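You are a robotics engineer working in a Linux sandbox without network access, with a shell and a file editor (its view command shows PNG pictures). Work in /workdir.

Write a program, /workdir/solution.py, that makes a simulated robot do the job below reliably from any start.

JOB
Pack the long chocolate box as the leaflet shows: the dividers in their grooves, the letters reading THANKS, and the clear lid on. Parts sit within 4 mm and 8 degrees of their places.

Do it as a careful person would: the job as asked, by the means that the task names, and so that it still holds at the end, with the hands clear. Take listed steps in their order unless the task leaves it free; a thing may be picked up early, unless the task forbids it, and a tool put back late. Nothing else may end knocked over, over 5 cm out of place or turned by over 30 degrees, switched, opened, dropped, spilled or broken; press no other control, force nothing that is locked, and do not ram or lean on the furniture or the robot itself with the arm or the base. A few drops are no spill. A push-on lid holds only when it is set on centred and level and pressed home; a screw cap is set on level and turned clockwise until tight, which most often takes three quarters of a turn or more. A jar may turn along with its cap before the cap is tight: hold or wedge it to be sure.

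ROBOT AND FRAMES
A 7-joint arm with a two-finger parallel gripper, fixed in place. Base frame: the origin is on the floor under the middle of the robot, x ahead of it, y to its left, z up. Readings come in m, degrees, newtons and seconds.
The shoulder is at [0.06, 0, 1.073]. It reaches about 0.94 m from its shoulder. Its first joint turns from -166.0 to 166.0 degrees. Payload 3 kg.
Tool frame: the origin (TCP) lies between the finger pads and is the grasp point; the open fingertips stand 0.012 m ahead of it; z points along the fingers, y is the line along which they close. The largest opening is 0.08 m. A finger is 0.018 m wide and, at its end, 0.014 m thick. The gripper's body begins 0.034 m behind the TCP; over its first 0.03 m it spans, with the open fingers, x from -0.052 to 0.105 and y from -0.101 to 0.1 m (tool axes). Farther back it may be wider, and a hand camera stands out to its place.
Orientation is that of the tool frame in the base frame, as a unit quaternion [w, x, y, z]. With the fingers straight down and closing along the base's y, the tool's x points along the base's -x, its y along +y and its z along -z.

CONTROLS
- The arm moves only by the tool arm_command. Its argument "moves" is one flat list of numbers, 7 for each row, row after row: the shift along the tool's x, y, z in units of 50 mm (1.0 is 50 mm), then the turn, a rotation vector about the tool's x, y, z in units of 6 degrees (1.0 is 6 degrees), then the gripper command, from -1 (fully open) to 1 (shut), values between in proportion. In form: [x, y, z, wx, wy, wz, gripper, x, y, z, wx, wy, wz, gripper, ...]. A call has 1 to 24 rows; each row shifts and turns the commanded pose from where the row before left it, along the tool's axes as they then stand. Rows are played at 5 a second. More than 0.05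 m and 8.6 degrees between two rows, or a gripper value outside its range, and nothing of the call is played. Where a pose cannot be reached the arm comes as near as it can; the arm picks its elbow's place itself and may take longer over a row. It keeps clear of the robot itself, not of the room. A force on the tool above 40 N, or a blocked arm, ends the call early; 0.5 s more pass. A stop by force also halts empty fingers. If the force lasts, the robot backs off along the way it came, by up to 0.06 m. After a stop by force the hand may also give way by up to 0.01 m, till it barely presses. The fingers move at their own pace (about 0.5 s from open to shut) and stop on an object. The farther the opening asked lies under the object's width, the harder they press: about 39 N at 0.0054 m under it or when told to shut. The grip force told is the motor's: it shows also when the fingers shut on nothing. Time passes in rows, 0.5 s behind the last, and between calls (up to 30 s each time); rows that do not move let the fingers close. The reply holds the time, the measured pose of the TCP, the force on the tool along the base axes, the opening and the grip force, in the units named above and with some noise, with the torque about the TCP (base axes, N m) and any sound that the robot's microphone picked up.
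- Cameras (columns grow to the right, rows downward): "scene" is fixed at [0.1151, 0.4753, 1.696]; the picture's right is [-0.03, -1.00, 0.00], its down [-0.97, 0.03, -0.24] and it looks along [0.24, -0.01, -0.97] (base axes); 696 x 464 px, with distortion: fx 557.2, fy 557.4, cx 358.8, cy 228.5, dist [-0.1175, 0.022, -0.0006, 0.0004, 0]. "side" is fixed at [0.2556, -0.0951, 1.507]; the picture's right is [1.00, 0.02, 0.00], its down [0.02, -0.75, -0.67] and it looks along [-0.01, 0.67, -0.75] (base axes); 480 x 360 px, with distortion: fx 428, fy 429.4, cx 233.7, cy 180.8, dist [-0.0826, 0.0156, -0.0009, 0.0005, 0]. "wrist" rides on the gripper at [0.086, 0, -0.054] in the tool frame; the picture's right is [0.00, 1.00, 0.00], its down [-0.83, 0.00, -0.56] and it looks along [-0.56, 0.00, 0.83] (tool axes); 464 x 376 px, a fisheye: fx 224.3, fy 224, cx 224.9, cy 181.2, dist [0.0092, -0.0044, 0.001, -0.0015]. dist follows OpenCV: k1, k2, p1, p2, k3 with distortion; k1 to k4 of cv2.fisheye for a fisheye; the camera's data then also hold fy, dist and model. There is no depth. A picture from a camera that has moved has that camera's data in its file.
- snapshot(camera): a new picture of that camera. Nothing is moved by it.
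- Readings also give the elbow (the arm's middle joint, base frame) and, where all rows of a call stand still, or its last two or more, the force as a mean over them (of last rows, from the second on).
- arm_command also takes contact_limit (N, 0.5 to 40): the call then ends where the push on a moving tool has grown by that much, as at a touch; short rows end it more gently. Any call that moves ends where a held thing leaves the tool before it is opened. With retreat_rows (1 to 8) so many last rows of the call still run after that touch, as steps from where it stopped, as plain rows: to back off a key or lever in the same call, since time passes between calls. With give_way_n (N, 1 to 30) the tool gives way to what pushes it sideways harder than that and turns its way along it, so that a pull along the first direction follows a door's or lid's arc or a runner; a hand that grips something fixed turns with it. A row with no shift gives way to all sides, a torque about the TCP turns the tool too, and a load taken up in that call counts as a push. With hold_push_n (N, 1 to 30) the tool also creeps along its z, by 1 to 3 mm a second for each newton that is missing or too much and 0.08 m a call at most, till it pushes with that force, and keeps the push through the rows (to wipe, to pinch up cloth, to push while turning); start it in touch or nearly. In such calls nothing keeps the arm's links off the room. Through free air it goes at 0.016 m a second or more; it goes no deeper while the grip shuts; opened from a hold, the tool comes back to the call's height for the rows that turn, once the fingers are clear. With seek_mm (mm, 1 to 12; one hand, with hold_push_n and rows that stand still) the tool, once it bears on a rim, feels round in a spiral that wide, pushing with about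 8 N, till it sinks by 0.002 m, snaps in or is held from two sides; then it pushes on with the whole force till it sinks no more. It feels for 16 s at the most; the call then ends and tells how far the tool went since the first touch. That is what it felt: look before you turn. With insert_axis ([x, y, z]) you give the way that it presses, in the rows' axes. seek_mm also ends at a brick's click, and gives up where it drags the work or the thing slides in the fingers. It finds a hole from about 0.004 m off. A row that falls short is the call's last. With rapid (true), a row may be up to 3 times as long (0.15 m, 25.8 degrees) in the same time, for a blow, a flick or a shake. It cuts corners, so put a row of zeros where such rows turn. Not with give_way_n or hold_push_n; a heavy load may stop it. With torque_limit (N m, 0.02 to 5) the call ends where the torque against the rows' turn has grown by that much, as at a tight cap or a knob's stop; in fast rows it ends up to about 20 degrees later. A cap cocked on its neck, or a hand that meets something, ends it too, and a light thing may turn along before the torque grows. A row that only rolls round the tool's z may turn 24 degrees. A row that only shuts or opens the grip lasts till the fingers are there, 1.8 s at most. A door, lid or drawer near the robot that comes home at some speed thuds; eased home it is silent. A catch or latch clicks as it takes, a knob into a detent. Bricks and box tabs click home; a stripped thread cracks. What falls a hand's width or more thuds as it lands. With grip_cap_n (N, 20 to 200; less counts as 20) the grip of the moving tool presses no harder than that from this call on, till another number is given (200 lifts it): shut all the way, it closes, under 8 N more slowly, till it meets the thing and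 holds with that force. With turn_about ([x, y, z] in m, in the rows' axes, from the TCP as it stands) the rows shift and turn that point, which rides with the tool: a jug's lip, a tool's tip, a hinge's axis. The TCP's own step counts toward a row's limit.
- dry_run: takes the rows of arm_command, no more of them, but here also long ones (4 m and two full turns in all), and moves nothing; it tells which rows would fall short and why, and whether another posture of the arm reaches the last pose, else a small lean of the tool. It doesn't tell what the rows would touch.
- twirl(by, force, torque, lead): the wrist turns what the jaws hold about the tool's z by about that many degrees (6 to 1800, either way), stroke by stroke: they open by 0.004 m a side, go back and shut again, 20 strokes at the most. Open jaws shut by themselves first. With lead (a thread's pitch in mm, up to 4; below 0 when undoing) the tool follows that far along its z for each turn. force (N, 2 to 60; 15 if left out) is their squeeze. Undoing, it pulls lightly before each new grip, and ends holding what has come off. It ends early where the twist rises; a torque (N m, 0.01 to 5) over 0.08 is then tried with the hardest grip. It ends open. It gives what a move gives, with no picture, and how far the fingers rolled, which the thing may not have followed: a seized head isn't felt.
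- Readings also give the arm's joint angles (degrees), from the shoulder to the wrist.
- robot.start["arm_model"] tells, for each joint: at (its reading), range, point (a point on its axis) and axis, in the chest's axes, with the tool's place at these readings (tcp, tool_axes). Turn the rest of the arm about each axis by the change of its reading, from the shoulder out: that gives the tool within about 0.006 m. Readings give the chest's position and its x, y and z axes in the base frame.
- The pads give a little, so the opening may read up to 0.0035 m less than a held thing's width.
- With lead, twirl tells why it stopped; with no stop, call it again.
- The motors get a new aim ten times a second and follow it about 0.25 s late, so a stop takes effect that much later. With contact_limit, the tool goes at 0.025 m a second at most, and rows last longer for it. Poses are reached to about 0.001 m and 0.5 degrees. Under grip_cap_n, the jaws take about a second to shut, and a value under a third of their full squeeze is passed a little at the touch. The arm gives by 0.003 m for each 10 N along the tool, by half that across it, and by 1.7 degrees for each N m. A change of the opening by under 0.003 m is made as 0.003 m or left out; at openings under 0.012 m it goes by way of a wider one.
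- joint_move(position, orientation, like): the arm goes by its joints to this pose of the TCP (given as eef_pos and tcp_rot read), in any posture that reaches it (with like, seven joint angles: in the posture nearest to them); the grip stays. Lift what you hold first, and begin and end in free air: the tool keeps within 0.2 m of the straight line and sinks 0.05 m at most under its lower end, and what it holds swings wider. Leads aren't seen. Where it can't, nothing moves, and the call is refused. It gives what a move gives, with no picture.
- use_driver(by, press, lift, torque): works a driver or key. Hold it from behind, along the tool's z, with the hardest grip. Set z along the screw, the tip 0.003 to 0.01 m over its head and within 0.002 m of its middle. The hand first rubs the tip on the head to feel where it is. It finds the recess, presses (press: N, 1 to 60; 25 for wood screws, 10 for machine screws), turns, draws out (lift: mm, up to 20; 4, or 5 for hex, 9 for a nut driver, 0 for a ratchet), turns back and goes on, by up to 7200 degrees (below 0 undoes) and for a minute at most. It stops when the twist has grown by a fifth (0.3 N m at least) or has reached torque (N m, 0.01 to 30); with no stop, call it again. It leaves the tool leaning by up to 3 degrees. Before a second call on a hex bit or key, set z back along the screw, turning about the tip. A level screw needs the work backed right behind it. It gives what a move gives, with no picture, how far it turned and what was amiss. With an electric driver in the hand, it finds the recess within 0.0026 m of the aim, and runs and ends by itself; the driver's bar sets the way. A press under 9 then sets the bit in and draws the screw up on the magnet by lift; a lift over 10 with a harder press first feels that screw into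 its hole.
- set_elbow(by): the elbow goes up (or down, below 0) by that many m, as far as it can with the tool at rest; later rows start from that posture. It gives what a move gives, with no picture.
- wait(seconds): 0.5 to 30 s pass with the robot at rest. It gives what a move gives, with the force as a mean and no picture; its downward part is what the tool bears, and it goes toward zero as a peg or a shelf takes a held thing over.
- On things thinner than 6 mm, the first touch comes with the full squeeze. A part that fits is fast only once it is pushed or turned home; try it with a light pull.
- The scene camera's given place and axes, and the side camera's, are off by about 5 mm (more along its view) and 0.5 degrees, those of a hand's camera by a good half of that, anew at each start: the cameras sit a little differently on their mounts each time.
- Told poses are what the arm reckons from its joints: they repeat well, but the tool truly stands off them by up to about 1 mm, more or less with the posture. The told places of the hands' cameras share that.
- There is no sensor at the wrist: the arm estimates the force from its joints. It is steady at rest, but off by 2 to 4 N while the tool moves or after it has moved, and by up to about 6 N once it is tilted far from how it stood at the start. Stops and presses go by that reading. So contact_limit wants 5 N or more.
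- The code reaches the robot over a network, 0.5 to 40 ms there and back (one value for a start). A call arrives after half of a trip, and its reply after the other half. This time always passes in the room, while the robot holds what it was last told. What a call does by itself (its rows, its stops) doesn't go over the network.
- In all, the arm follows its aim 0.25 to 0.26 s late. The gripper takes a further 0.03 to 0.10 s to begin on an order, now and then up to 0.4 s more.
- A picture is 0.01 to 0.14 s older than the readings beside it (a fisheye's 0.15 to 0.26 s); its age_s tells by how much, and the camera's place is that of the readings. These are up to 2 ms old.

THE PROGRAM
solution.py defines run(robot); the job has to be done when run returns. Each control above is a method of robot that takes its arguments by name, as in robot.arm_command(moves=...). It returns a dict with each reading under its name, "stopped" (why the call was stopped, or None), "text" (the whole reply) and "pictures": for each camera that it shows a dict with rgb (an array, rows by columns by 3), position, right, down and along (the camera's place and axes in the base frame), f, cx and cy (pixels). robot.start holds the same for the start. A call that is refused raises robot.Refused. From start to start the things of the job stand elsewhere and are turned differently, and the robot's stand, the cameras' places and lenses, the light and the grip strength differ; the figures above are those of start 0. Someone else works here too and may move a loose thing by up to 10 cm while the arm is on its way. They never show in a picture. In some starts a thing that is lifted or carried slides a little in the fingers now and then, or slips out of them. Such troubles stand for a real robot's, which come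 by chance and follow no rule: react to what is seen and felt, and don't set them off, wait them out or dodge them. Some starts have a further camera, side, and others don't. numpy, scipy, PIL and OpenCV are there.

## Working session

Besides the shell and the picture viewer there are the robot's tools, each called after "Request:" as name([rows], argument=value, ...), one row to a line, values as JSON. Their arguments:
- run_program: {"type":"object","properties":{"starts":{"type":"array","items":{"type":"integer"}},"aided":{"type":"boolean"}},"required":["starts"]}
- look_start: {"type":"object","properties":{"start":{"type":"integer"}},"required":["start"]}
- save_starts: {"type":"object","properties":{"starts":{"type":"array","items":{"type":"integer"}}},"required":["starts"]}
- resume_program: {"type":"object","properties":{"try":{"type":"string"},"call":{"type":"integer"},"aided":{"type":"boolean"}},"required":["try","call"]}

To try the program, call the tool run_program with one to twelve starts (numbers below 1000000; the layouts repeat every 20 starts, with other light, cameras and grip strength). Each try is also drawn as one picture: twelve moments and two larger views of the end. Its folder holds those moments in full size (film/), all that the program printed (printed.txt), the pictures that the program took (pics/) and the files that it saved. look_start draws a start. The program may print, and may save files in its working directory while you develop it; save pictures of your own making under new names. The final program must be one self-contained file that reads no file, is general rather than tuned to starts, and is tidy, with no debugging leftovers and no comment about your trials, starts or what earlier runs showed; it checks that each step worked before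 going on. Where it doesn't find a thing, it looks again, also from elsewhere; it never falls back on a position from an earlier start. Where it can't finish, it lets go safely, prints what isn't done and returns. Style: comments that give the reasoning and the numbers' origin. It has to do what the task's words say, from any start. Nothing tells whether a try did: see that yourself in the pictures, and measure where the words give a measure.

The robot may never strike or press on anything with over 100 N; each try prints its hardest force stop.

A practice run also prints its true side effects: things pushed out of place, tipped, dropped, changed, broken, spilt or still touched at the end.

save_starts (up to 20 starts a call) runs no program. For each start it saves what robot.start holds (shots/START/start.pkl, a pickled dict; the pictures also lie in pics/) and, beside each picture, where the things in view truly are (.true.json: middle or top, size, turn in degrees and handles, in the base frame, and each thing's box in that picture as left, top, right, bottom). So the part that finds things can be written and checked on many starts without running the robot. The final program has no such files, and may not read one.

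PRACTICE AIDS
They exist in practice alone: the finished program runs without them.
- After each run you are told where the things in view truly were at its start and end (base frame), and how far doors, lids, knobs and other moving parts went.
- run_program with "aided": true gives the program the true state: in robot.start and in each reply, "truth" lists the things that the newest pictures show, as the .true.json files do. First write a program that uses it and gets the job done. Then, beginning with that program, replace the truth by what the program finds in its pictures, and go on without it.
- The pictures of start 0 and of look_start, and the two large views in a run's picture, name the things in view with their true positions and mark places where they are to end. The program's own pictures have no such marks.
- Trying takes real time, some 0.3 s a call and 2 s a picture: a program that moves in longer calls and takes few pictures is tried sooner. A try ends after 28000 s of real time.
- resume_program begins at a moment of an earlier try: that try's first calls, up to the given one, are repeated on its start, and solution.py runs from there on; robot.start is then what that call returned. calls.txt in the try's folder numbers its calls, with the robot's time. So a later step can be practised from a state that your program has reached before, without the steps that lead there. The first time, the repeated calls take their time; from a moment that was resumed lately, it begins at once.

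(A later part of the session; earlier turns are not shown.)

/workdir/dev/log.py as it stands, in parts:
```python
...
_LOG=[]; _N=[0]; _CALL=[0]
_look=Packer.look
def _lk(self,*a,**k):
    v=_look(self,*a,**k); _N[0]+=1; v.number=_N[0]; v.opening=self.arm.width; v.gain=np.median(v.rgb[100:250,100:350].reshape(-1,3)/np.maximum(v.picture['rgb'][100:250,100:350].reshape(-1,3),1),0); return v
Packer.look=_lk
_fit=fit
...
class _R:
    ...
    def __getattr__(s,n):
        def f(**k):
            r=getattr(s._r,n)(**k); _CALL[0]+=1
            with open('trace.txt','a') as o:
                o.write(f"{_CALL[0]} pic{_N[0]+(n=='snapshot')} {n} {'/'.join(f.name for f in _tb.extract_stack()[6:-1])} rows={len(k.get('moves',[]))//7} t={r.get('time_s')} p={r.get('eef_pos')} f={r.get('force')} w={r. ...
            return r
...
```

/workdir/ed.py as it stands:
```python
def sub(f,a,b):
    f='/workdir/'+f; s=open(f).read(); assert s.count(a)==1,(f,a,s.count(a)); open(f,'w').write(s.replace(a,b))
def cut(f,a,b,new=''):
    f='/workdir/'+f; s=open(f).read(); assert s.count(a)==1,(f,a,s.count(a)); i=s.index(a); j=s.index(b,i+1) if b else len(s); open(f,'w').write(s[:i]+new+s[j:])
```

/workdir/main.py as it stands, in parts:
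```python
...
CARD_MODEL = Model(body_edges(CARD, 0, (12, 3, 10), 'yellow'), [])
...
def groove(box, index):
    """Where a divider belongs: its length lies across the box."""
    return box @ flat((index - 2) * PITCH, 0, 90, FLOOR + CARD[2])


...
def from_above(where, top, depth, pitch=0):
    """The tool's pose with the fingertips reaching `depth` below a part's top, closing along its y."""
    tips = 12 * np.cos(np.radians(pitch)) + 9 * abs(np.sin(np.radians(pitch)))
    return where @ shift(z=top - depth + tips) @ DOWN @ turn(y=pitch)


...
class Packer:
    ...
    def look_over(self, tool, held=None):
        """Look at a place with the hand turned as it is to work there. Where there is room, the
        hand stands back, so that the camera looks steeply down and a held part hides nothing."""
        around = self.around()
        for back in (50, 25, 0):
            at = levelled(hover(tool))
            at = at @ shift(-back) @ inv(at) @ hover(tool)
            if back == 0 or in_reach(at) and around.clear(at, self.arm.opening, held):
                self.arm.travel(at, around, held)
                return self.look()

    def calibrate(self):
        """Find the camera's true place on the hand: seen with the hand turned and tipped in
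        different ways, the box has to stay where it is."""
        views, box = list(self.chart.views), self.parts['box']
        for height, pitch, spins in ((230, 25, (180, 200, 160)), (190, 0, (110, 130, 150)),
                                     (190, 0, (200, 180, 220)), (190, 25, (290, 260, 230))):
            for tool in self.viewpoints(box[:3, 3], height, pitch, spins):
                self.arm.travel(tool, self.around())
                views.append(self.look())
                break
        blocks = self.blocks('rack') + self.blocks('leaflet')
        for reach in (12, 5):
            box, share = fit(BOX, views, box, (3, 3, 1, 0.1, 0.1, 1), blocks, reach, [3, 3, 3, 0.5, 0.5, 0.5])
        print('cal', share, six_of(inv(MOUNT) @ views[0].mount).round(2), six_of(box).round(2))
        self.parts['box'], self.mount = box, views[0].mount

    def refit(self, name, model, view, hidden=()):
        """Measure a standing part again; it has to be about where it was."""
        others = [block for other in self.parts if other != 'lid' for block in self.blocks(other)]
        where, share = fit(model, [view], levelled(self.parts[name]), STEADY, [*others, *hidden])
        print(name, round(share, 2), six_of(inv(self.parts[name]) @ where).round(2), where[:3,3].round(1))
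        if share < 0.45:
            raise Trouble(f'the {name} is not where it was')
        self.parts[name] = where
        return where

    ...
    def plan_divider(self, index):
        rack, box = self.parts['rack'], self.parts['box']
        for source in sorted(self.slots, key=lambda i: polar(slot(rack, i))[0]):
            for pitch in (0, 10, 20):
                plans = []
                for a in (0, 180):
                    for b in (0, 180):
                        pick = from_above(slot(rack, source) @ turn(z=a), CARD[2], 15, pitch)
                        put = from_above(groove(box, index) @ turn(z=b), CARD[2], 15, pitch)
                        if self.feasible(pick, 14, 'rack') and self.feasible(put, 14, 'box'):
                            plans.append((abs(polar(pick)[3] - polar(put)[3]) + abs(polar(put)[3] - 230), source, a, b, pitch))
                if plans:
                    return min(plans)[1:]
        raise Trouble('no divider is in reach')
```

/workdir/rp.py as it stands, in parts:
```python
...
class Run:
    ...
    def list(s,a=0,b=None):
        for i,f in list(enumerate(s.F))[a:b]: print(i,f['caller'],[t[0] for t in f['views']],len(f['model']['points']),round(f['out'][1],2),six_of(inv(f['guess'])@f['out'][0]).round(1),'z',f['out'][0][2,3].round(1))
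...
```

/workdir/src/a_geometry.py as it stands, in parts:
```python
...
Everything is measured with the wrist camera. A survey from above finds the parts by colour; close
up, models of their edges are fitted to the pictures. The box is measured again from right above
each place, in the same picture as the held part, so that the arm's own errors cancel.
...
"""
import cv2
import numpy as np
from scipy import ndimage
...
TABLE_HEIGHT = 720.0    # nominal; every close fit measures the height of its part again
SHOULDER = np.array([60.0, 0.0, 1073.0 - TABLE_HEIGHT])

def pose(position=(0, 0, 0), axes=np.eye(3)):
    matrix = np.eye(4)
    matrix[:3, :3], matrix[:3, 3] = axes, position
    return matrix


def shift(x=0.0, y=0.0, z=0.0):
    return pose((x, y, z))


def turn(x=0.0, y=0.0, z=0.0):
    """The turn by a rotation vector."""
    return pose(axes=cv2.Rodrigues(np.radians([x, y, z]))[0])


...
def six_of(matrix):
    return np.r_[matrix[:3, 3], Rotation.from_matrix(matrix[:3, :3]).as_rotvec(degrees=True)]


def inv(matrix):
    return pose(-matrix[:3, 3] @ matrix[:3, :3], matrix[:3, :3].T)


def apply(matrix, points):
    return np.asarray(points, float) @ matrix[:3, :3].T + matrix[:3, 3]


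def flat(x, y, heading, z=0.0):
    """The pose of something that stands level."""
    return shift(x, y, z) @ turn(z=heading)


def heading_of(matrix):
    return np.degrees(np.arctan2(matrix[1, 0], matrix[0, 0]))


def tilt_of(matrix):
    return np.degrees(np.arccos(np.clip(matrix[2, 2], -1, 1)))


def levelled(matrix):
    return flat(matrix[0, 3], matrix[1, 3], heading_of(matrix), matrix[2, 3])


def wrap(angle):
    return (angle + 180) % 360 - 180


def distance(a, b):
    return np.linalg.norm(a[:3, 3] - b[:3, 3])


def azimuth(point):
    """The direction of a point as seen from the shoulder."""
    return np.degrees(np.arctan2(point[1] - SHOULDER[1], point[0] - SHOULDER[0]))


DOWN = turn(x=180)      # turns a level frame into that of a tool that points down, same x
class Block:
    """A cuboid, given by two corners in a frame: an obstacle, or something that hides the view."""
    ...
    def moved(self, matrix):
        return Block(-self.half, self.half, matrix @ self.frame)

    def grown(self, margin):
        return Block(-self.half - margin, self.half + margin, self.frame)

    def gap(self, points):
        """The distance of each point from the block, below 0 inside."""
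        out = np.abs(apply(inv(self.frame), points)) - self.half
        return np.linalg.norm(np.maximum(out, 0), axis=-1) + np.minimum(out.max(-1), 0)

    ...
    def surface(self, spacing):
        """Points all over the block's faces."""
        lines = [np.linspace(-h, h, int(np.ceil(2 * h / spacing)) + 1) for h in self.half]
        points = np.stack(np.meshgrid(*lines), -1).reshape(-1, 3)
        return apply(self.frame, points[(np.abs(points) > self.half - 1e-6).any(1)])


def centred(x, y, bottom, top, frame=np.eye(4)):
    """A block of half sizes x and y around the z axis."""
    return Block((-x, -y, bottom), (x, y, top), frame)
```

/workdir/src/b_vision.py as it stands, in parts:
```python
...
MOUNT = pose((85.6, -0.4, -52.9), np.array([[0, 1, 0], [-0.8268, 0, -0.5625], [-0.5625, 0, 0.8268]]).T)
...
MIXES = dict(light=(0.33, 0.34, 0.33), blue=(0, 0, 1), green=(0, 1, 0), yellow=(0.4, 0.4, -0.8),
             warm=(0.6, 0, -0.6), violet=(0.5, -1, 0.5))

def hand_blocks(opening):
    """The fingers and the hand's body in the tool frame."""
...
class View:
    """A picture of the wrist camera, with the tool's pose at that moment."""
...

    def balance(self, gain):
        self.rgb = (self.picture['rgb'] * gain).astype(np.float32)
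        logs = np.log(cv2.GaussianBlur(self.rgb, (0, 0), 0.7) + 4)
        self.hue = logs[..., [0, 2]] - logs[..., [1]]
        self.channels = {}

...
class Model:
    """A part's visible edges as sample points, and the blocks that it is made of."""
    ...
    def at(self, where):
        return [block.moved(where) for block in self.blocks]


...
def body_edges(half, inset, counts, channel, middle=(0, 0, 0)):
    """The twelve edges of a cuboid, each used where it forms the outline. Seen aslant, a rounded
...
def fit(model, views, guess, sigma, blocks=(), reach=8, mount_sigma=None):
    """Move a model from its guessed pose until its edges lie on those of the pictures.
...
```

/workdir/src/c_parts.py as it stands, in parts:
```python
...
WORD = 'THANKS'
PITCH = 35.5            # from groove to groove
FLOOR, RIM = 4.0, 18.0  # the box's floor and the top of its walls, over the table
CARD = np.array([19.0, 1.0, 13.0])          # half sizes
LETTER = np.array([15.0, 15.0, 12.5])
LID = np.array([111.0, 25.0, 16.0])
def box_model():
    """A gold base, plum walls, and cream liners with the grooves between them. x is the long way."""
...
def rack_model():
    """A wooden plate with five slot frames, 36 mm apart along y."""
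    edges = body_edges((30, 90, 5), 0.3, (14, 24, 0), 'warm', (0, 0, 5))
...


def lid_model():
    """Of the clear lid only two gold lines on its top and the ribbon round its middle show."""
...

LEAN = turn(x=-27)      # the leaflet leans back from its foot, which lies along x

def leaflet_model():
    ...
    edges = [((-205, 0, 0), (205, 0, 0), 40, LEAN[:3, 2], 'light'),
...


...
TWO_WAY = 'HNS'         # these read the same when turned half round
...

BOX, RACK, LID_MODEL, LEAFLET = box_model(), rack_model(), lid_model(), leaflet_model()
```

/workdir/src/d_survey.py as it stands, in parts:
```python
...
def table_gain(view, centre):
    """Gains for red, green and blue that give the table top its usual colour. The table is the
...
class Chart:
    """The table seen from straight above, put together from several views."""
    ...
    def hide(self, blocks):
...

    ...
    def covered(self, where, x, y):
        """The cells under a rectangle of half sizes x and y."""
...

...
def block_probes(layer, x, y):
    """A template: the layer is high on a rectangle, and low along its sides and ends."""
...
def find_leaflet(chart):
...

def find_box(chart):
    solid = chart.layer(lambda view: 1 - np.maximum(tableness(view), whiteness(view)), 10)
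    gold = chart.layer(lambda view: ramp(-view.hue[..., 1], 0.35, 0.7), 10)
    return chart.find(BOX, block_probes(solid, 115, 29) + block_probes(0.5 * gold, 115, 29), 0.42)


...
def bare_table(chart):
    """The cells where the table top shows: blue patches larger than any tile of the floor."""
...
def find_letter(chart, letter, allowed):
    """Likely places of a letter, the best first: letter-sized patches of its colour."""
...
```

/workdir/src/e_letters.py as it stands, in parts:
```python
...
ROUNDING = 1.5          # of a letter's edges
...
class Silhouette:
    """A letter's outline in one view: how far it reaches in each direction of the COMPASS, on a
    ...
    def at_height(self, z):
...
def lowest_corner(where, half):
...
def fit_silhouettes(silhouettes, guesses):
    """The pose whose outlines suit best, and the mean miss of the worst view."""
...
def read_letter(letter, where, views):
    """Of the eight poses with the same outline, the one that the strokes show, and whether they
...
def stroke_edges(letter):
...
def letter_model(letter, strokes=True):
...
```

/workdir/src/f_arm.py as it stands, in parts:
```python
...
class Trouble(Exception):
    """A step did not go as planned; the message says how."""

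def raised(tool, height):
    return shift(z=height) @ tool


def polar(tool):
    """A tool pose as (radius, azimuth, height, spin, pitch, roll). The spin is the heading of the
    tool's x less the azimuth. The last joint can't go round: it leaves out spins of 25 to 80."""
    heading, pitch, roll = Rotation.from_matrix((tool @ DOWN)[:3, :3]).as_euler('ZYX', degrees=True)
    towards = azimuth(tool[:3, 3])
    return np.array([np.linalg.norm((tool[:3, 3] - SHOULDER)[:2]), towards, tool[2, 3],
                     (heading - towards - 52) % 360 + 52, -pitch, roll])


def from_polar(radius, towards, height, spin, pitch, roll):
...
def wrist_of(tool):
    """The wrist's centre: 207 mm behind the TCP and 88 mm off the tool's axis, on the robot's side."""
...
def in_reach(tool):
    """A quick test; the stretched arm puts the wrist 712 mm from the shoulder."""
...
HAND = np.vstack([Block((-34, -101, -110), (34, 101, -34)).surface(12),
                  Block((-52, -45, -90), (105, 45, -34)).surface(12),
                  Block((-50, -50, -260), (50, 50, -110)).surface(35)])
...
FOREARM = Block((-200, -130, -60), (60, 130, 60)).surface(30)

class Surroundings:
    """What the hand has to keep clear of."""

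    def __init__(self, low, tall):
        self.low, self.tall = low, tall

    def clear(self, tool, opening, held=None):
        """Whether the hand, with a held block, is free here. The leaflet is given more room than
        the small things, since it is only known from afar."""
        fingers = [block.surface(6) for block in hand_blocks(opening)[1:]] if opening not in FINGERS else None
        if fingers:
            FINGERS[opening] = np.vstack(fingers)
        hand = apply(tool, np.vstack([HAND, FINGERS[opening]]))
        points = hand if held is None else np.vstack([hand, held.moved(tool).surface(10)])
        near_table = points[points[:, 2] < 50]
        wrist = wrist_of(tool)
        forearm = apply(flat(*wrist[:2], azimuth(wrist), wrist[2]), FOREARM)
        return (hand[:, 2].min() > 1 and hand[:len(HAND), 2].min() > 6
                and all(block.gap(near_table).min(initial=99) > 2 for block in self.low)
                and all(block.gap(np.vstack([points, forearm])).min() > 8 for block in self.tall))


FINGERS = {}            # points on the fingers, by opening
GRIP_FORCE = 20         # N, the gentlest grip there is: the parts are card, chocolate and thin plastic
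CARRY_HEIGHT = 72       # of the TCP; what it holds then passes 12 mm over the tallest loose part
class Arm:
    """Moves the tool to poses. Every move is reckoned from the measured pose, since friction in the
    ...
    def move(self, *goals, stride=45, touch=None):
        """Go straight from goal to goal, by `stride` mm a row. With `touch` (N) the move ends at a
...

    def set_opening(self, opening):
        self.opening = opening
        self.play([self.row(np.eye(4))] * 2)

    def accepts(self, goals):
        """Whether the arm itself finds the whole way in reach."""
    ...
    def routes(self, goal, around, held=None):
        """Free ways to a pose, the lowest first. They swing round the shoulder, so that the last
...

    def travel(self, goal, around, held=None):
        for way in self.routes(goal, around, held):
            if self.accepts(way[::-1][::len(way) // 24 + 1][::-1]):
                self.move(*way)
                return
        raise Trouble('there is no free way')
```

View /workdir/v/b.png

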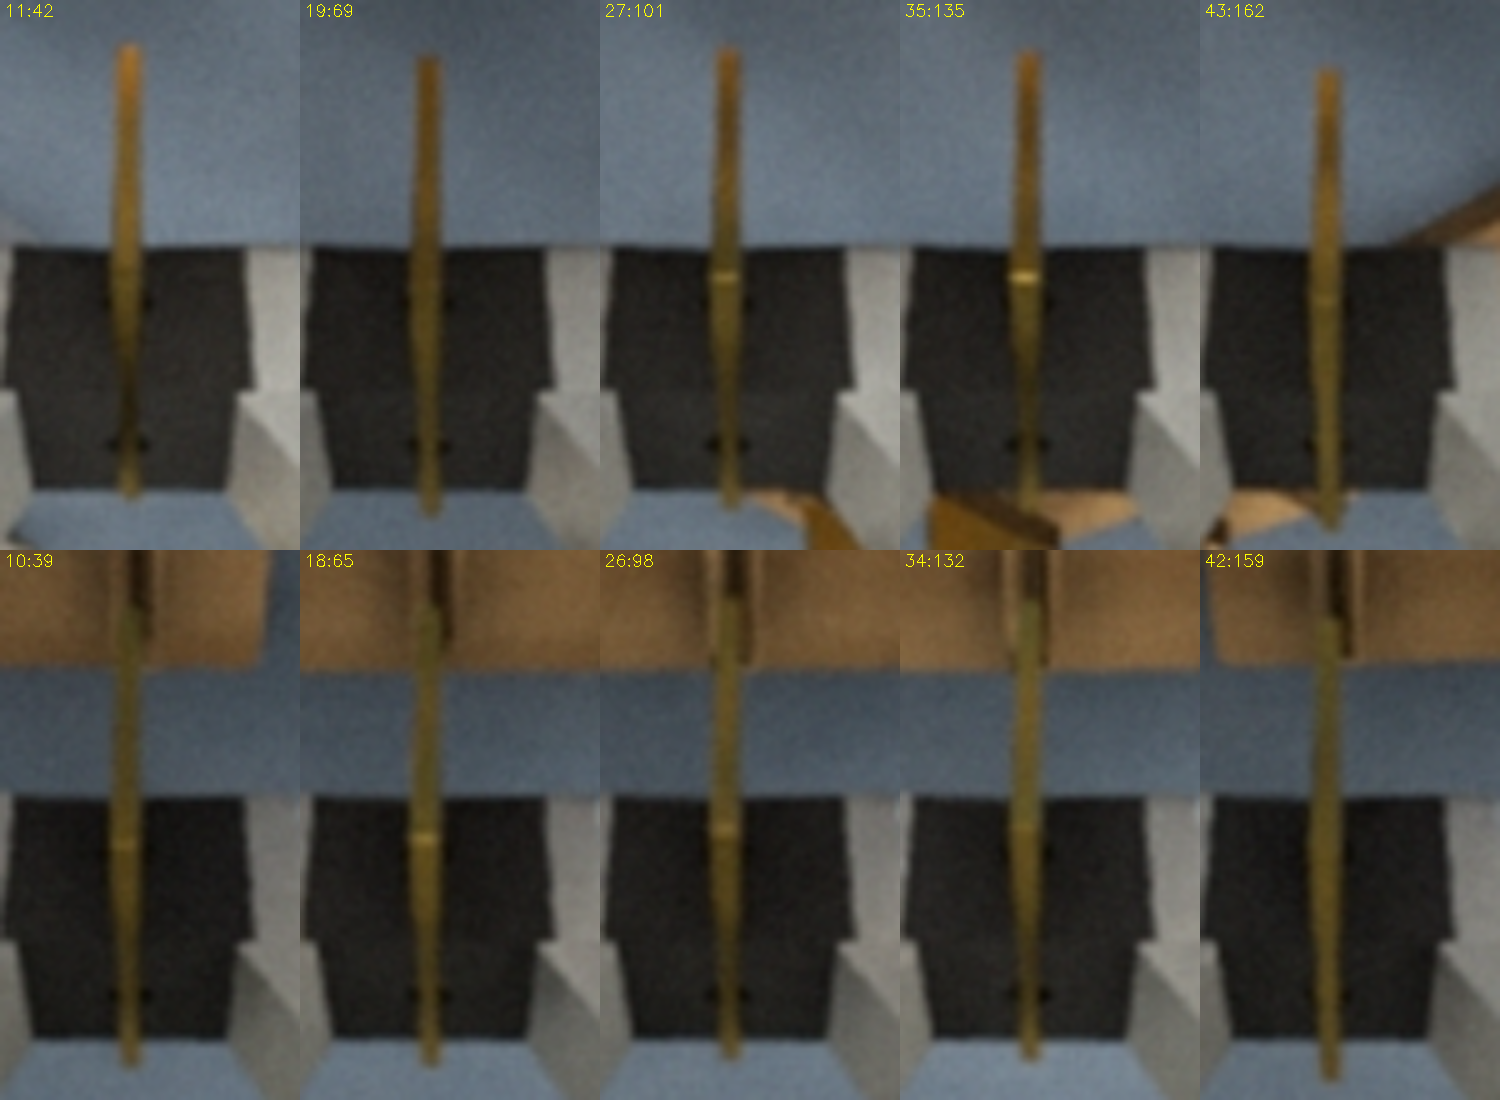

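View /workdir/v/a.png

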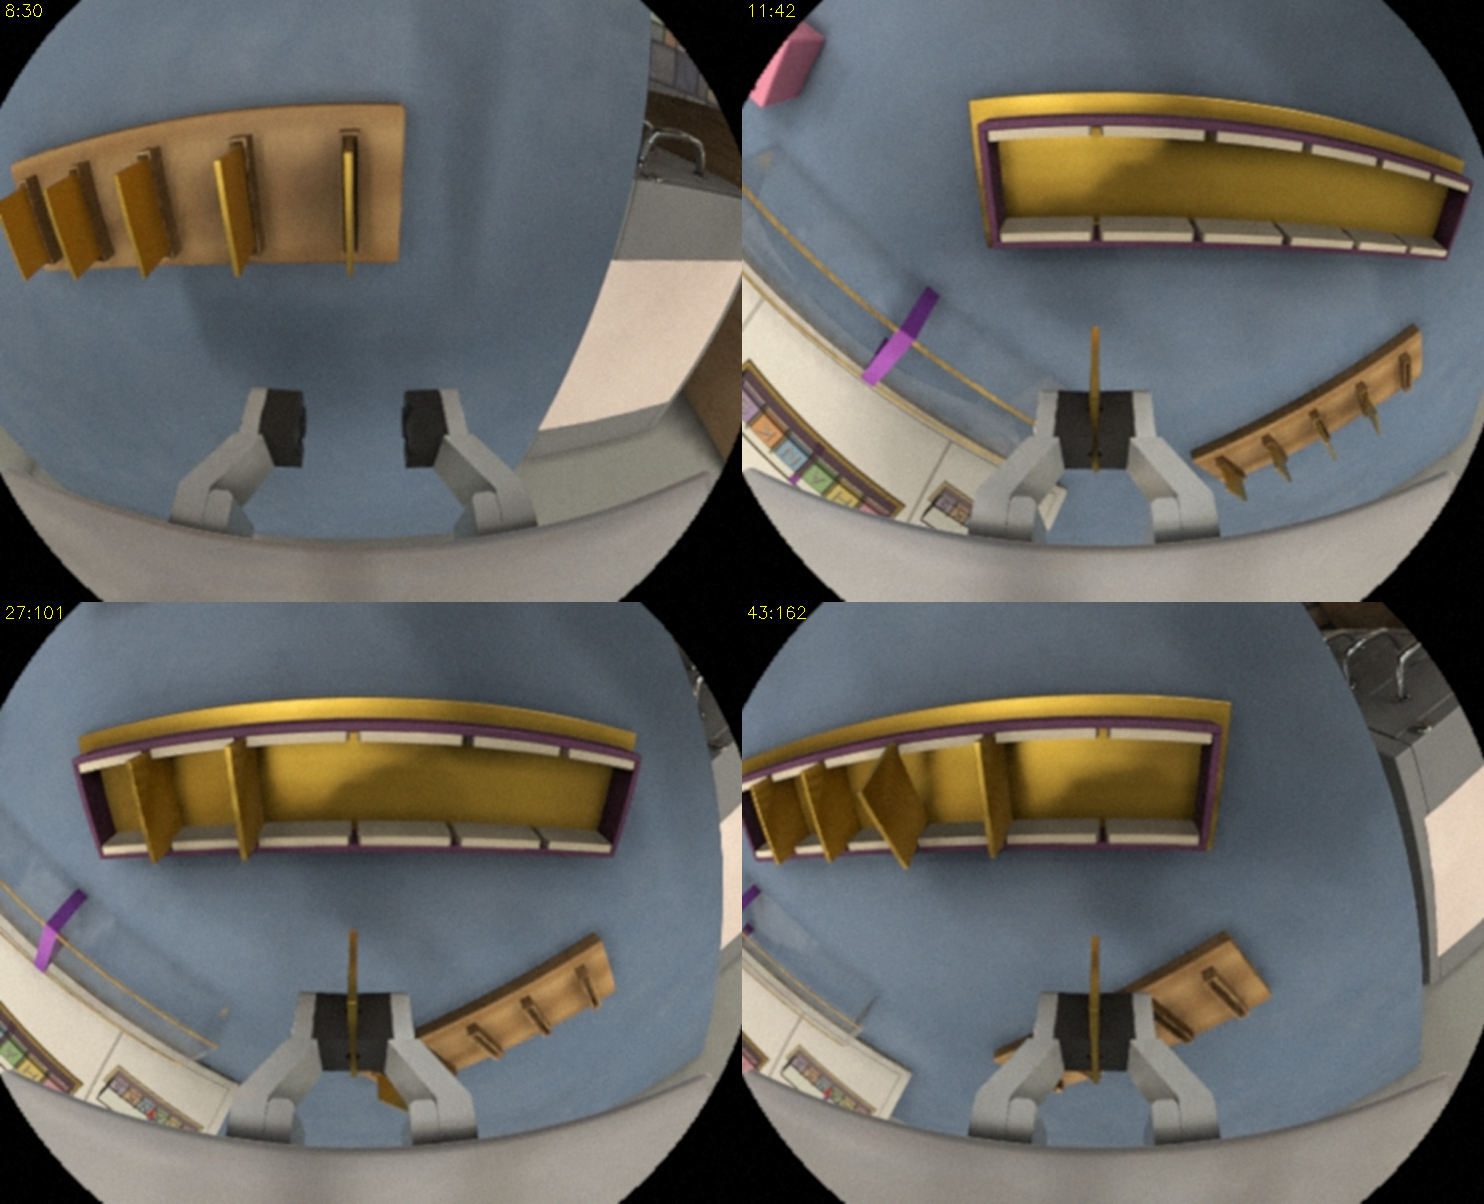

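```bash
cd /workdir; python - <<'E'
from ed import *
sub('src/b_vision.py',"warm=(0.6, 0, -0.6),","gold=(0, 0.65, -1), warm=(0.6, 0, -0.6),")
sub('src/b_vision.py',"    def balance(self, gain):",'''    def without_hand(self):
        """The same picture, for something that shows between the fingers."""
        other = copy.copy(self)
        other.hand = []
        return other

    def balance(self, gain):''')
sub('src/a_geometry.py',"import cv2\n","import copy\nfrom functools import lru_cache\n\nimport cv2\n")
f='src/f_arm.py'
cut(f,'class Surroundings','GRIP_FORCE =','''@lru_cache(None)
def finger_points(opening):
    return np.vstack([block.surface(6) for block in hand_blocks(opening)[1:]])


class Surroundings:
    """What the hand has to keep clear of: low things, the tall leaflet, and the parts being worked
    on, which only the fingers may come near."""

    def __init__(self, low=(), tall=(), worked=()):
        self.low, self.tall, self.worked = low, tall, worked

    def clear(self, tool, opening, held=None):
        body, fingers = apply(tool, HAND), apply(tool, finger_points(opening))
        points = np.vstack([body, fingers] + ([held.moved(tool).surface(10)] if held else []))
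        wrist = wrist_of(tool)
        forearm = apply(flat(*wrist[:2], azimuth(wrist), wrist[2]), FOREARM)
        # The leaflet is given more room than the rest, since it is only measured from afar.
        tests = ((self.low, points[points[:, 2] < 50], 2), (self.worked, body[body[:, 2] < 50], 2),
                 (self.tall, np.vstack([points, forearm]), 7))
        return fingers[:, 2].min() > 1 and body[:, 2].min() > 6 and all(
            block.gap(near).min(initial=99) > room for blocks, near, room in tests for block in blocks)


''')
sub(f,"    def set_opening(self, opening):",'''    def close_in(self, goal, *heights):
        """Come down over a goal in stages; each one takes out the miss that the last one left."""
        for height in heights:
            self.move(raised(goal, height))

    def set_opening(self, opening):''')
f='src/c_parts.py'
sub(f,"LEAN = turn","""def held_card_model():
    \"\"\"A held divider is seen edge on, as a strip from its near lower to its far upper corner.\"\"\"
    x, y, z = CARD
    edges = [((x, -0.3, -z), (x, 0.3, -z), 5, (0, 0, 1), 'gold'), ((-x, -0.3, z), (-x, 0.3, z), 5, (1, 0, 0), 'gold')]
    return Model(edges + [((x, s * y, 4 - z), (x, s * y, z - 2), 8, (0, -s, 0), 'yellow') for s in (1, -1)])


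def card_model():
    \"\"\"The part of a standing divider that rises over the box's walls or the rack's slots.\"\"\"
    return Model([edge for edge in body_edges((19, 1, 6), 0, (12, 2, 6), 'gold', (0, 0, 7)) if edge[-1][2] >= 0
                  and edge[-2][2] >= 0])


LEAN = turn""")
sub(f,"BOX, RACK, LID_MODEL, LEAFLET = box_model(), rack_model(), lid_model(), leaflet_model()","BOX, RACK, LID_MODEL, LEAFLET = box_model(), rack_model(), lid_model(), leaflet_model()\nCARD_MODEL, HELD_CARD = card_model(), held_card_model()")
E
cat > src/g_job.py <<'E'

# ------------------------------------------------------------------------------------------ job

STEADY = (1.5, 1.5, 0.8, 0.3, 0.3, 0.6)     # how far a standing part seems to move from view to view
TOUCH = 9               # N; less than 8 is mistaken for a contact when the arm changes direction


def groove(box, index):
    """Where a divider belongs: its length lies across the box."""
    return box @ flat((index - 2) * PITCH, 0, 90, FLOOR + CARD[2])


def slot(rack, index):
    return rack @ shift(0, (index - 2) * 36, 10 + CARD[2])


def cell(box, letter):
    return box @ shift((WORD.index(letter) - 2.5) * PITCH, 0, FLOOR + LETTER[2])


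def lid_seat(box):
    """The lid goes over the walls and stands on the base."""
    return box @ shift(z=FLOOR + LID[2])


def both_ways(where):
    return [where, where @ turn(z=180)]


def nearest_way(where, like):
    """Of the two ways round of a symmetric part, the one that is turned most like a given pose."""
    return max(both_ways(where), key=lambda way: way[:3, 0] @ like[:3, 0])


def from_above(where, top, depth, pitch=0):
    """The tool's pose with the fingertips reaching `depth` below a part's top, closing along its y."""
    tips = 12 * np.cos(np.radians(pitch)) + 9 * abs(np.sin(np.radians(pitch)))
    return where @ shift(z=top - depth + tips) @ DOWN @ turn(y=pitch)


def hover(tool):
    return raised(tool, max(CARRY_HEIGHT + 3 - tool[2, 3], 30))


def effort(pick, put):
    """Less is better: little turning of the wrist, well away from its stops."""
    a, b = polar(pick)[3], polar(put)[3]
    return abs(a - b) + abs(a - 230) / 2 + abs(b - 230) / 2


class Missing(Trouble):
    """A part is not where it was last seen."""

    def __init__(self, name):
        super().__init__(f'the {name} is not where it was')
        self.name = name


class Workplace:
    """What is known of the things on the table, and the ways to find out more."""

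    def __init__(self, robot):
        self.robot, self.arm, self.mount = robot, Arm(robot), MOUNT
        self.parts = {}             # name: pose, for everything that stands on the table
        self.grooves, self.cells, self.slots = set(), set(), set(range(5))      # those that are filled
        self.held = self.grip = None        # the name of the held part, and its pose in the tool frame
        self.chart = self.bare = None
        # The fixed camera is aimed at the middle of the work.
        scene = robot.start['pictures']['scene']
        eye = np.multiply(scene['position'], 1000) - (0, 0, TABLE_HEIGHT)
        self.centre = (eye - np.multiply(scene['along'], eye[2] / scene['along'][2]))[:2]

    def blocks(self, *names):
        blocks = []
        for name in names:
            where = self.parts.get(name)
            if where is None:
                continue
            if name == 'leaflet':
                blocks += LEAFLET.at(where)
            elif name == 'box':
                blocks += BOX.at(where) + [Block(-CARD, CARD, groove(where, i)) for i in self.grooves]
                blocks += [Block(-LETTER, LETTER, cell(where, letter)) for letter in self.cells]
            elif name == 'rack':
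                blocks += RACK.at(where) + [Block(-CARD, CARD, slot(where, i)) for i in self.slots]
            elif name == 'lid':
                blocks.append(Block(-LID, LID, where))
            else:                   # a loose letter, however it may be turned or propped up
                blocks.append(centred(19, 19, 0, 35, flat(*where[:2, 3], 0)))
        return blocks

    def around(self, *worked):
        others = [name for name in self.parts if name not in ('leaflet', *worked)]
        return Surroundings(self.blocks(*others), self.blocks('leaflet'), self.blocks(*worked))

    def held_block(self):
        if self.held:
            half = dict(divider=CARD, lid=LID).get(self.held, LETTER)
            return Block(-half, half, self.grip)
        return None

    def feasible(self, tool, opening, *worked):
        """Whether the hand can come down to this pose from above."""
        if not (in_reach(tool) and in_reach(hover(tool))):
            return False
        around = self.around(*worked)
        return around.clear(tool, opening) and around.clear(hover(tool), opening)

    def free(self, tool):
        return in_reach(tool) and self.around().clear(tool, self.arm.opening, self.held_block())

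    def go(self, tool):
        self.arm.travel(tool, self.around(), self.held_block())

    def look(self):
        picture = self.robot.snapshot(camera='wrist')['pictures']['wrist']
        view = View(picture, self.arm.width, self.mount, 1)
        view.balance(table_gain(view, view.tool[:2, 3]))
        if self.held and self.held != 'lid':
            view.hand.append(self.held_block().moved(view.tool).grown(1))
        return view

    def look_from(self, tools):
        """Look from the first of these poses that the arm can get to."""
        for tool in filter(self.free, tools):
            way = self.arm.way_to(tool, self.around(), self.held_block())
            if way:
                self.arm.move(*way)
                return self.look()
        raise Trouble('there is no free way')

    def look_over(self, tool, aside=0):
        """Look at a place with the hand turned as it is to work there. Where there is room, the
        hand stands back, so that the camera looks steeply down and a held part hides nothing."""
        frame = levelled(hover(tool))
        return self.look_from(frame @ shift(-back, aside, up) @ inv(frame) @ hover(tool)
                              for back, up in ((50, 0), (25, 0), (25, 25), (0, 0), (-25, 25)))

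    def viewpoints(self, point, reach, pitch, spins):
        """Poses from which the camera has a point in the middle of its picture, that far away."""
        return [flat(*point[:2], azimuth(point) + spin, point[2]) @ DOWN @ turn(y=pitch)
                @ shift(*-MOUNT[:3, 3] - reach * MOUNT[:3, 2]) for spin in spins]

    def survey(self):
        """Find everything from high up, where the hand passes over the 265 mm of the leaflet."""
        self.arm.move(raised(self.arm.tool, max(310 - self.arm.tool[2, 3], 0)))
        towards = azimuth(self.centre)
        radius = np.clip(np.linalg.norm(self.centre - SHOULDER[:2]) - 30, 380, 600)
        views = [self.look_from([from_polar(radius - back, towards + swing, 310, 180 - swing, 15, 0)
                                 for back in (0, 60)]) for swing in np.degrees([170, 0, -170] / radius)]
        self.chart = Chart(views, self.centre)
        self.parts['leaflet'] = find_leaflet(self.chart)
        self.chart.hide(self.blocks('leaflet')[:1])
        self.bare = bare_table(self.chart)
        for name in ('box', 'rack', 'lid', *WORD):
            if name != self.held and name not in self.cells:
                self.find(name, self.chart)

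    def find(self, name, chart):
        """Look a part up on a chart; returns whether it is there."""
        taken = np.zeros(chart.xy.shape[:2], bool)
        for other, x, y in (('box', 122, 38), ('rack', 38, 98)):
            if name not in (other, 'box') and self.parts.get(other) is not None:
                taken |= chart.covered(self.parts[other], x, y)
        if name in WORD:
            on_table = ndimage.distance_transform_edt(~bare_table(chart)) * chart.CELL < 80
            places = find_letter(chart, name, on_table & ~taken)
            where = flat(*places[0], 0, 15) if places else None
        else:
            where = dict(box=find_box, rack=find_rack, lid=find_lid)[name](chart, taken)
            if where is not None and self.parts.get(name) is not None:
                where = nearest_way(where, self.parts[name])
        if where is not None:
            self.parts[name] = where
        return where is not None

    def search(self, name):
        """Look for a part around where it was, and failing that on the whole table."""
        if self.parts.get(name) is not None:
            point = self.parts[name][:3, 3]
            views = [self.look_from(self.viewpoints(point, 270, 15, spins))
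                     for spins in ((210, 180, 250, 290), (150, 180, 110))]
            chart = Chart(views, point[:2])
            chart.hide(self.blocks('leaflet')[:1])
            if self.find(name, chart):
                return
        self.survey()

    def calibrate(self):
        """Find the camera's true place on the hand: seen with the hand turned and tipped in
        different ways, the box has to stay where it is."""
        views, box = list(self.chart.views), self.parts['box']
        for reach, pitch, spins in ((230, 25, (180, 200, 160)), (190, 0, (110, 130, 150)),
                                    (190, 0, (200, 180, 220)), (190, 25, (290, 260, 230))):
            views.append(self.look_from(self.viewpoints(box[:3, 3], reach, pitch, spins)))
        for reach in (12, 5):
            box, share = fit(BOX, views, box, (3, 3, 1, 0.1, 0.1, 1), self.blocks('rack', 'leaflet'), reach,
                             [3, 3, 3, 0.5, 0.5, 0.5])
        if share < 0.6:
            raise Missing('box')
        self.parts['box'], self.mount = box, views[0].mount

    def refit(self, name, view):
        """Measure the box, the rack or the lid again; it has to be about where it was."""
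        model, least = dict(box=(BOX, 0.5), rack=(RACK, 0.6), lid=(LID_MODEL, 0.45))[name]
        blocks = self.blocks(*(other for other in self.parts if other != 'lid'))
        where, share = fit(model, [view], levelled(self.parts[name]), STEADY, blocks, 10)
        if share < least:
            raise Missing(name)
        self.parts[name] = levelled(where)
        return self.parts[name]

    def measure_letter(self, letter):
        """A loose letter's full pose, from two views or more, and whether its strokes were seen."""
        near = self.parts[letter][:3, 3]
        blocks = self.blocks('box', 'rack', 'leaflet')
        spots = [(35, 55), (35, -55), (100, 50), (100, -50), (15, 0)]       # of the camera, from the letter
        for spin in (np.clip(polar(self.arm.tool)[3], 130, 330), 180, 230, 130, 280):
            frame = flat(*near[:2], azimuth(near) + spin, 90)
            tools = list(filter(self.free, (frame @ shift(x - MOUNT[0, 3], y) @ DOWN for x, y in spots)))
            if len(tools) > 2:
                break
        silhouettes = []
        for tool in tools:
            silhouette = Silhouette(self.look_from([tool]), letter, near, blocks)
            if not silhouette.found:
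                continue
            silhouettes.append(silhouette)
            near = silhouette.at_height(15)
            if len(silhouettes) > 1:
                where, read, share = letter_pose(letter, silhouettes, near, blocks)
                if share > 0.55 and (read or tool is tools[-1]):
                    self.parts[letter] = where
                    return where, read
        raise Missing(letter)


class Packer(Workplace):
    """The steps of the job. Each may be begun again after a trouble, with or without its part in hand."""

    def pick(self, name, part, tool, width):
        """Come down over a part, take it and lift it."""
        arm = self.arm
        arm.move(hover(tool), raised(tool, 24))
        if not arm.move(tool, stride=5, touch=TOUCH):
            arm.move(hover(tool))
            raise Trouble(f'the fingers met something on the way to the {name}')
        opening = arm.opening
        arm.set_opening(0)
        if not width - 3.5 < arm.width < width + 1.5 or arm.width < 0.7:       # the pads give by up to 3.5 mm
            arm.set_opening(opening)
            arm.move(hover(tool))
            raise Trouble(f'the fingers did not get the {name}')
        # The pads bring the part to their middle and square to themselves.
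        planned, measured = inv(tool) @ part, inv(arm.tool) @ part
        self.held, self.grip = name, shift(*(measured - planned)[:3, 3] * (1, 0, 1)) @ planned
        self.parts.pop(name, None)

    def lift(self):
        self.arm.move(hover(self.arm.tool), stride=15)

    def release(self, opening):
        self.arm.set_opening(opening)
        self.held = None
        self.lift()

    def check_grip(self, view, model):
        """Measure the held part again: it can slide and turn in the plane of the pads."""
        if self.held == 'divider':
            view = view.without_hand()
        else:
            view = copy.copy(view)
            view.hand = view.hand[:len(hand_blocks(0))]
        where, share = fit(model, [view], view.tool @ self.grip, (1.5, 0.7, 2, 0.2, 2.5, 0.4), reach=10)
        if share < 0.4:
            raise Trouble(f'the {self.held} does not show in the fingers')
        self.grip = inv(view.tool) @ where

    # -- dividers

    def plan_divider(self, index):
        """Which divider to take, which way round, and at what pitch of the hand."""
        for source in sorted(self.slots, key=lambda i: polar(slot(self.parts['rack'], i))[0]):
            for pitch in (0, 10, 20):
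                plans = [(effort(pick, put), spin) for spin in (0, 180)
                         for pick in [from_above(slot(self.parts['rack'], source) @ turn(z=spin), CARD[2], 15, pitch)]
                         for way in both_ways(groove(self.parts['box'], index))
                         for put in [from_above(way, CARD[2], 15, pitch)]
                         if self.feasible(pick, 14, 'rack') and self.feasible(put, 14, 'box')]
                if plans:
                    return source, min(plans)[1], pitch
        raise Trouble('no divider is in reach')

    def fetch_divider(self, index):
        source, spin, pitch = self.plan_divider(index)
        self.arm.set_opening(14)
        view = self.look_over(from_above(slot(self.parts['rack'], source) @ turn(z=spin), CARD[2], 15, pitch))
        card = slot(self.refit('rack', view), source) @ turn(z=spin)
        self.pick('divider', card, from_above(card, CARD[2], 15, pitch), 2)
        self.slots.remove(source)
        self.lift()

    def best_way(self, place, opening):
        """Of the two ways round for the held part, the one that suits the arm."""
        ways = [way for way in both_ways(place) if self.feasible(way @ inv(self.grip), opening, 'box')]
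        if not ways:
            raise Trouble(f'the place for the {self.held} is out of reach')
        return min(ways, key=lambda way: effort(self.arm.tool, way @ inv(self.grip)))

    def place_divider(self, index):
        if not self.held:
            self.fetch_divider(index)
        arm = self.arm
        place = self.best_way(groove(self.parts['box'], index), 14)
        view = self.look_over(place @ inv(self.grip))
        place = nearest_way(groove(self.refit('box', view), index), place)
        self.check_grip(view, HELD_CARD)

        def tipped(inward, height, angle):
            """The tool's pose with the card's far lower corner that far in from its place, that
            high over the rim, and the card tipped about it."""
            corner = shift(-CARD[0], 0, -CARD[2])
            return place @ corner @ shift(inward, 0, RIM - FLOOR + height) @ turn(y=-angle) @ inv(corner) @ inv(self.grip)

        # The card has only 0.5 mm to spare between the walls. So one corner goes in first, well
        # inside; it then nudges its wall along while the card is levelled, which leaves all the
        # play to the other corner.
        arm.move(tipped(2.2, 24, 10))
        arm.close_in(tipped(2.2, 0, 10), 14, 8, 4)
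        if not (arm.move(tipped(2.2, -3.5, 10), tipped(-1.5, -3.8, 9.5), tipped(-2.2, -4, 5), tipped(-2.8, -6, 1),
                         tipped(-2.4, -13, 0), stride=2, touch=TOUCH) or distance(arm.tool, tipped(-2.4, -14, 0)) < 3):
            self.lift()
            raise Trouble('the divider did not go into its groove')
        self.release(14)
        self.grooves.add(index)
        self.parts['box'] = place @ shift(-2) @ inv(place) @ self.parts['box']
        view = self.look_over(arm.tool, 35)
        box = self.refit('box', view)
        where, share = fit(CARD_MODEL, [view], groove(box, index), (1, 1, 1, 3, 3, 1), BOX.at(box), 6)

    # -- letters

    def plan_letter(self, letter, where):
        """A grip across the letter's height, so that the fingers come down over the box's walls and
        not on the dividers. Returns the grip and the letter's turn in its cell, or None."""
        for pitch in (0, 10, -10, 20) if tilt_of(where) < 40 else ():
            plans = []
            for spin in (0, 180):
                pick = from_above(where @ turn(z=spin), LETTER[2], 11, pitch)
                if self.feasible(pick, 42, letter):
                    for about in (0, 180) if letter in TWO_WAY else (0,):
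                        put = cell(self.parts['box'], letter) @ turn(z=about) @ inv(where) @ pick
                        if self.feasible(put, 38, 'box', letter):
                            plans.append((effort(pick, put), inv(where) @ pick, about))
            if plans:
                return min(plans, key=lambda plan: plan[0])[1:]
        return None

    def free_spots(self, letter):
        """Bare places on the table to put a letter down, the nearest to where it lies first."""
        room = ndimage.distance_transform_edt(self.bare) * self.chart.CELL
        spots = self.chart.xy[::8, ::8][room[::8, ::8] > 45]
        points = np.column_stack([spots, np.full(len(spots), 5)])
        gaps = np.min([block.gap(points) for block in self.blocks(*(n for n in self.parts if n != letter))], 0)
        radius = np.linalg.norm(spots - SHOULDER[:2], axis=1)
        cost = np.linalg.norm(spots - self.parts[letter][:2, 3], axis=1) + 2 * np.abs(radius - 480).clip(120)
        picked = []
        for spot in spots[np.argsort(cost + 1e4 * (gaps < 50))][:np.sum(gaps >= 50)]:
            if all(np.linalg.norm(spot - other) > 55 for other in picked):
                picked.append(spot)
        return picked[:14]

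    def plan_shift(self, letter, where):
        """For a letter that can't go straight into the box: a grip, and a pose to let go of it in,
        from which it can. One that lies on its side or face is tipped over its edge."""
        resting = max((where @ way for way in (turn(), turn(x=180), turn(x=90), turn(x=-90), turn(y=90), turn(y=-90))),
                      key=lambda frame: frame[2, 2])
        top = np.abs(where[:3, :3].T @ resting[:3, 2]) @ LETTER
        moves = []          # a grip's frame on the letter, its pitch and depth, and the pitch to let go at
        for frame in (resting @ turn(z=spin) for spin in (0, 90, 180, 270)):
            side = frame[:3, 0] @ where[:3, 2]          # 1 where the strokes face the camera
            if tilt_of(where) < 45:
                moves += [(frame, pitch, 13, pitch) for pitch in (0, 15, -15, 30)]
            elif side > 0.5 or tilt_of(where) > 135:
                moves += [(frame, -18, 18, 45), (frame, -10, 18, 48)]
            elif side < -0.5:
                moves += [(frame, 45, 18, -18), (frame, 38, 18, -20)]
        for frame, pitch, depth, last_pitch in sorted(moves, key=lambda move: abs(move[1])):
            pick = from_above(frame, top, depth, pitch)
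            if not self.feasible(pick, 42, letter):
                continue
            grip = inv(pick) @ where
            for spot in self.free_spots(letter):
                for spin in sorted(range(100, 380, 30), key=lambda spin: abs(spin - polar(pick)[3])):
                    base = flat(*spot, azimuth(spot) + spin)
                    drop = base @ DOWN @ turn(y=last_pitch) @ pose(axes=grip[:3, :3])
                    drop = raised(drop, 0.7 - lowest_corner(drop, LETTER - ROUNDING) + ROUNDING)
                    if self.feasible(drop @ inv(grip), 42, letter) and (tilt_of(drop) > 45 or self.plan_letter(
                            letter, flat(*spot, heading_of(drop), LETTER[2]))):
                        return inv(grip), drop
        raise Trouble(f'there is no way to take the {letter}')

    def take_letter(self, letter, where, read, hold):
        self.arm.set_opening(42)
        view = self.look_over(where @ hold)
        seen, share = fit(letter_model(letter, read), [view], where, (1.5, 1.5, 0.4, 0.5, 0.5, 2),
                          self.blocks('box', 'rack', 'leaflet'), 6)
        if share < 0.5:
            raise Missing(letter)
        self.pick(letter, seen, seen @ hold, 2 * np.abs(hold[:3, 1]) @ LETTER)
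        self.lift()

    def fetch_letter(self, letter):
        for _ in range(4):
            self.arm.set_opening(80)
            where, read = self.measure_letter(letter)
            plan = read and self.plan_letter(letter, where)
            if plan:
                self.take_letter(letter, where, read, plan[0])
                return
            hold, drop = self.plan_shift(letter, where)
            self.take_letter(letter, where, read, hold)
            self.go(hover(drop @ hold))
            self.arm.move(raised(drop @ hold, 12))
            self.arm.move(drop @ hold, stride=3, touch=TOUCH)
            self.release(50)
            self.parts[letter] = flat(*drop[:2, 3], 0, LETTER[2])
        raise Trouble(f'the {letter} could not be turned up')

    def place_letter(self, letter):
        if not self.held:
            self.fetch_letter(letter)
        arm = self.arm
        place = cell(self.parts['box'], letter)
        if letter in TWO_WAY:
            place = self.best_way(place, 38)
        view = self.look_over(place @ inv(self.grip))
        place = nearest_way(cell(self.refit('box', view), letter), place)
        self.check_grip(view, letter_model(letter))
        tool = place @ inv(self.grip)
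        tips = apply(tool, finger_points(30))[:, 2].min() - self.parts['box'][2, 3]
        tool = raised(tool, max(RIM + 1 - tips, 0.7))
        arm.move(hover(tool))
        arm.close_in(tool, 36, 30)
        if not arm.move(tool, stride=3, touch=TOUCH) and distance(arm.tool, tool) > 3:
            self.lift()
            raise Trouble(f'the {letter} did not go into its cell')
        self.release(38)
        self.cells.add(letter)
        view = self.look_over(arm.tool)
        box = self.refit('box', view)
        where, share = fit(Model(stroke_edges(letter)), [view], nearest_way(cell(box, letter), place), (1.5, 1.5, 1.5, 1, 1, 3), reach=6)

    # -- lid

    def plan_lid(self, lid):
        for pitch in (0, 10):
            plans = [(effort(pick, put), spin) for spin in (0, 180)
                     for pick in [from_above(lid @ turn(z=spin), LID[2], 16, pitch)] if self.feasible(pick, 60, 'lid')
                     for way in both_ways(lid_seat(self.parts['box']))
                     for put in [from_above(way, LID[2], 16, pitch)] if self.feasible(put, 60, 'box', 'lid')]
            if plans:
                return turn(z=min(plans)[1]) @ from_above(np.eye(4), LID[2], 16, pitch)
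        return None

    def slide_lid(self):
        """Draw the lid away from the leaflet with the fingertips on its top."""
        self.survey()
        lid = self.parts['lid']
        room = self.bare | self.chart.covered(lid, LID[0] + 15, LID[1] + 15)
        others = self.blocks(*(name for name in self.parts if name != 'lid'))
        shell = Block(-LID, LID).surface(10)
        changes = sorted(((x, y, angle) for x in range(-200, 201, 25) for y in range(-150, 151, 10)
                          for angle in (0, 10, -10, 20, -20)), key=lambda c: np.hypot(c[0], c[1]) + abs(c[2]))
        presses = [turn(z=spin) @ from_above(np.eye(4), LID[2], 0, pitch) for pitch in (0, -8) for spin in (90, -90)]
        presses = [press for press in presses if self.feasible(lid @ press, 50, 'lid')]
        for x, y, angle in changes if presses else ():
            way = [lid @ flat(x * t, y * t, angle * t) for t in (0.25, 0.5, 0.75, 1)]
            if (all(block.gap(apply(at, shell)).min() > 4 for at in way for block in others)
                    and all(self.plan_lid(way[-1] @ shift(y=off)) is not None for off in (-5, 5))
                    and all(room[self.chart.covered(at, *LID[:2])].mean() > 0.97 for at in way)
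                    and self.feasible(way[-1] @ presses[0], 50, 'lid')):
                break
        else:
            raise Trouble('there is no room to take the lid')
        self.arm.set_opening(50)
        tool = self.refit('lid', self.look_over(lid @ presses[0])) @ presses[0]
        self.arm.move(hover(tool), raised(tool, 8))
        self.arm.move(raised(tool, -2.5), stride=2)
        print('press', self.arm.force, self.arm.tool[2, 3], x, y, angle)
        self.arm.move(*(raised(at @ presses[0], tool[2, 3] - (at @ presses[0])[2, 3] - 0.01 + self.arm.tool[2, 3] - tool[2, 3]) for at in way), stride=6)
        print('press', self.arm.force, self.arm.tool[2, 3])
        self.lift()
        self.parts['lid'] = way[-1]

    def place_lid(self):
        arm = self.arm
        if not self.held:
            if self.plan_lid(self.parts['lid']) is None:
                self.slide_lid()
            hold = self.plan_lid(self.parts['lid'])
            arm.set_opening(60)
            lid = self.refit('lid', self.look_over(self.parts['lid'] @ hold))
            self.pick('lid', lid, lid @ hold, 2 * LID[1])
            self.lift()
        place = self.best_way(lid_seat(self.parts['box']), 60)
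        view = self.look_over(place @ inv(self.grip))
        place = nearest_way(lid_seat(self.refit('box', view)), place)
        self.check_grip(view, LID_MODEL)
        tool = place @ inv(self.grip)
        arm.move(hover(tool))
        arm.close_in(tool, 30, 23, 18)
        self.look()
        if not arm.move(tool, stride=2, touch=TOUCH) and distance(arm.tool, tool) > 3:
            self.lift()
            raise Trouble('the lid did not go over the walls')
        self.release(64)
        self.parts['lid'] = place
        self.refit('lid', self.look_over(arm.tool))

    # -- the whole

    def attempt(self, action, *arguments):
        for _ in range(4):
            try:
                return action(*arguments)
            except Trouble as trouble:
                print(action.__name__, *arguments, ':', trouble)
                if self.held and self.arm.width < 1:
                    raise
                if isinstance(trouble, Missing):
                    self.search(trouble.name)
        raise Trouble('gave up')

    def pack(self):
        self.survey()
        self.attempt(self.calibrate)
        # The word is to read from the same side as the leaflet.
        self.parts['box'] = nearest_way(self.parts['box'], self.parts['leaflet'])
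        for index in range(5):
            self.attempt(self.place_divider, index)
        for letter in WORD:
            self.attempt(self.place_letter, letter)
        self.attempt(self.place_lid)


def run(robot):
    Packer(robot).pack()
E
python - <<'E'
from ed import *
f='src/f_arm.py'
cut(f,'    def travel(self',None,'''    def way_to(self, goal, around, held=None):
        return next((way for way in self.routes(goal, around, held)
                     if self.accepts(way[::-1][::len(way) // 24 + 1][::-1])), None)

    def travel(self, goal, around, held=None):
        way = self.way_to(goal, around, held)
        if not way:
            raise Trouble('there is no free way')
        self.move(*way)

''')
f='src/d_survey.py'
sub(f,'def find_box(chart):','def find_box(chart, taken):')
sub(f,'block_probes(solid, 115','block_probes(solid * ~taken, 115')
open('src/e_letters.py','a').write('''

def letter_pose(letter, silhouettes, near, blocks):
    """A letter's pose from its outlines, whether its strokes were seen, and how well it all fits."""
    views = [silhouette.view for silhouette in silhouettes]
    guesses = ([flat(*near[:2], spin, 14) for spin in (0, 30, 60)]
               + [flat(*near[:2], spin, 16) @ turn(x=90) for spin in (0, 45, 90, 135)])
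    where, read = read_letter(letter, fit_silhouettes(silhouettes, guesses)[0], views)
    where, share = fit(letter_model(letter, read), views, where, (2, 2, 2, 8, 8, 3), blocks, 6)
    # Tilts of a few degrees are errors of the fit: a letter either lies flat or is propped up.
    up = np.abs(where[2, :3]).argmax()
    axis = where[:3, up] * np.sign(where[2, up])
    if axis[2] > np.cos(np.radians(6)):
        where = pose(where[:3, 3], turn(*np.degrees(np.cross(axis, (0, 0, 1))))[:3, :3] @ where[:3, :3])
    foot = lowest_corner(where, LETTER - ROUNDING) - ROUNDING
    for ground in (0, 8):
        if abs(foot - ground) < 3:
            where = raised(where, ground - foot)
    return where, read, share

''')
cut('src/f_arm.py','def raised(','def polar')
sub('src/a_geometry.py','def wrap(','''def raised(matrix, height):
    return shift(z=height) @ matrix


def wrap(''')
sub('dev/log.py','_look=Packer.look','_look=Workplace.look')
sub('dev/log.py','Packer.look=_lk','''Workplace.look=_lk
_mv=Arm.move
def _move(self,*g,**k):
    try: return _mv(self,*g,**k)
    finally:
        with open('trace.txt','a') as o: o.write(f"      miss {six_of(inv(g[-1])@self.tool).round(1)}\\n")
Arm.move=_move''')
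sub('dev/log.py',"_tb.extract_stack()[6:-1])","_tb.extract_stack()[7:-1] if f.name not in ('attempt','_move','play','_lk','look','<genexpr>'))")
E
python build.py log; python -c "import main"
```

```text
(no output)
```

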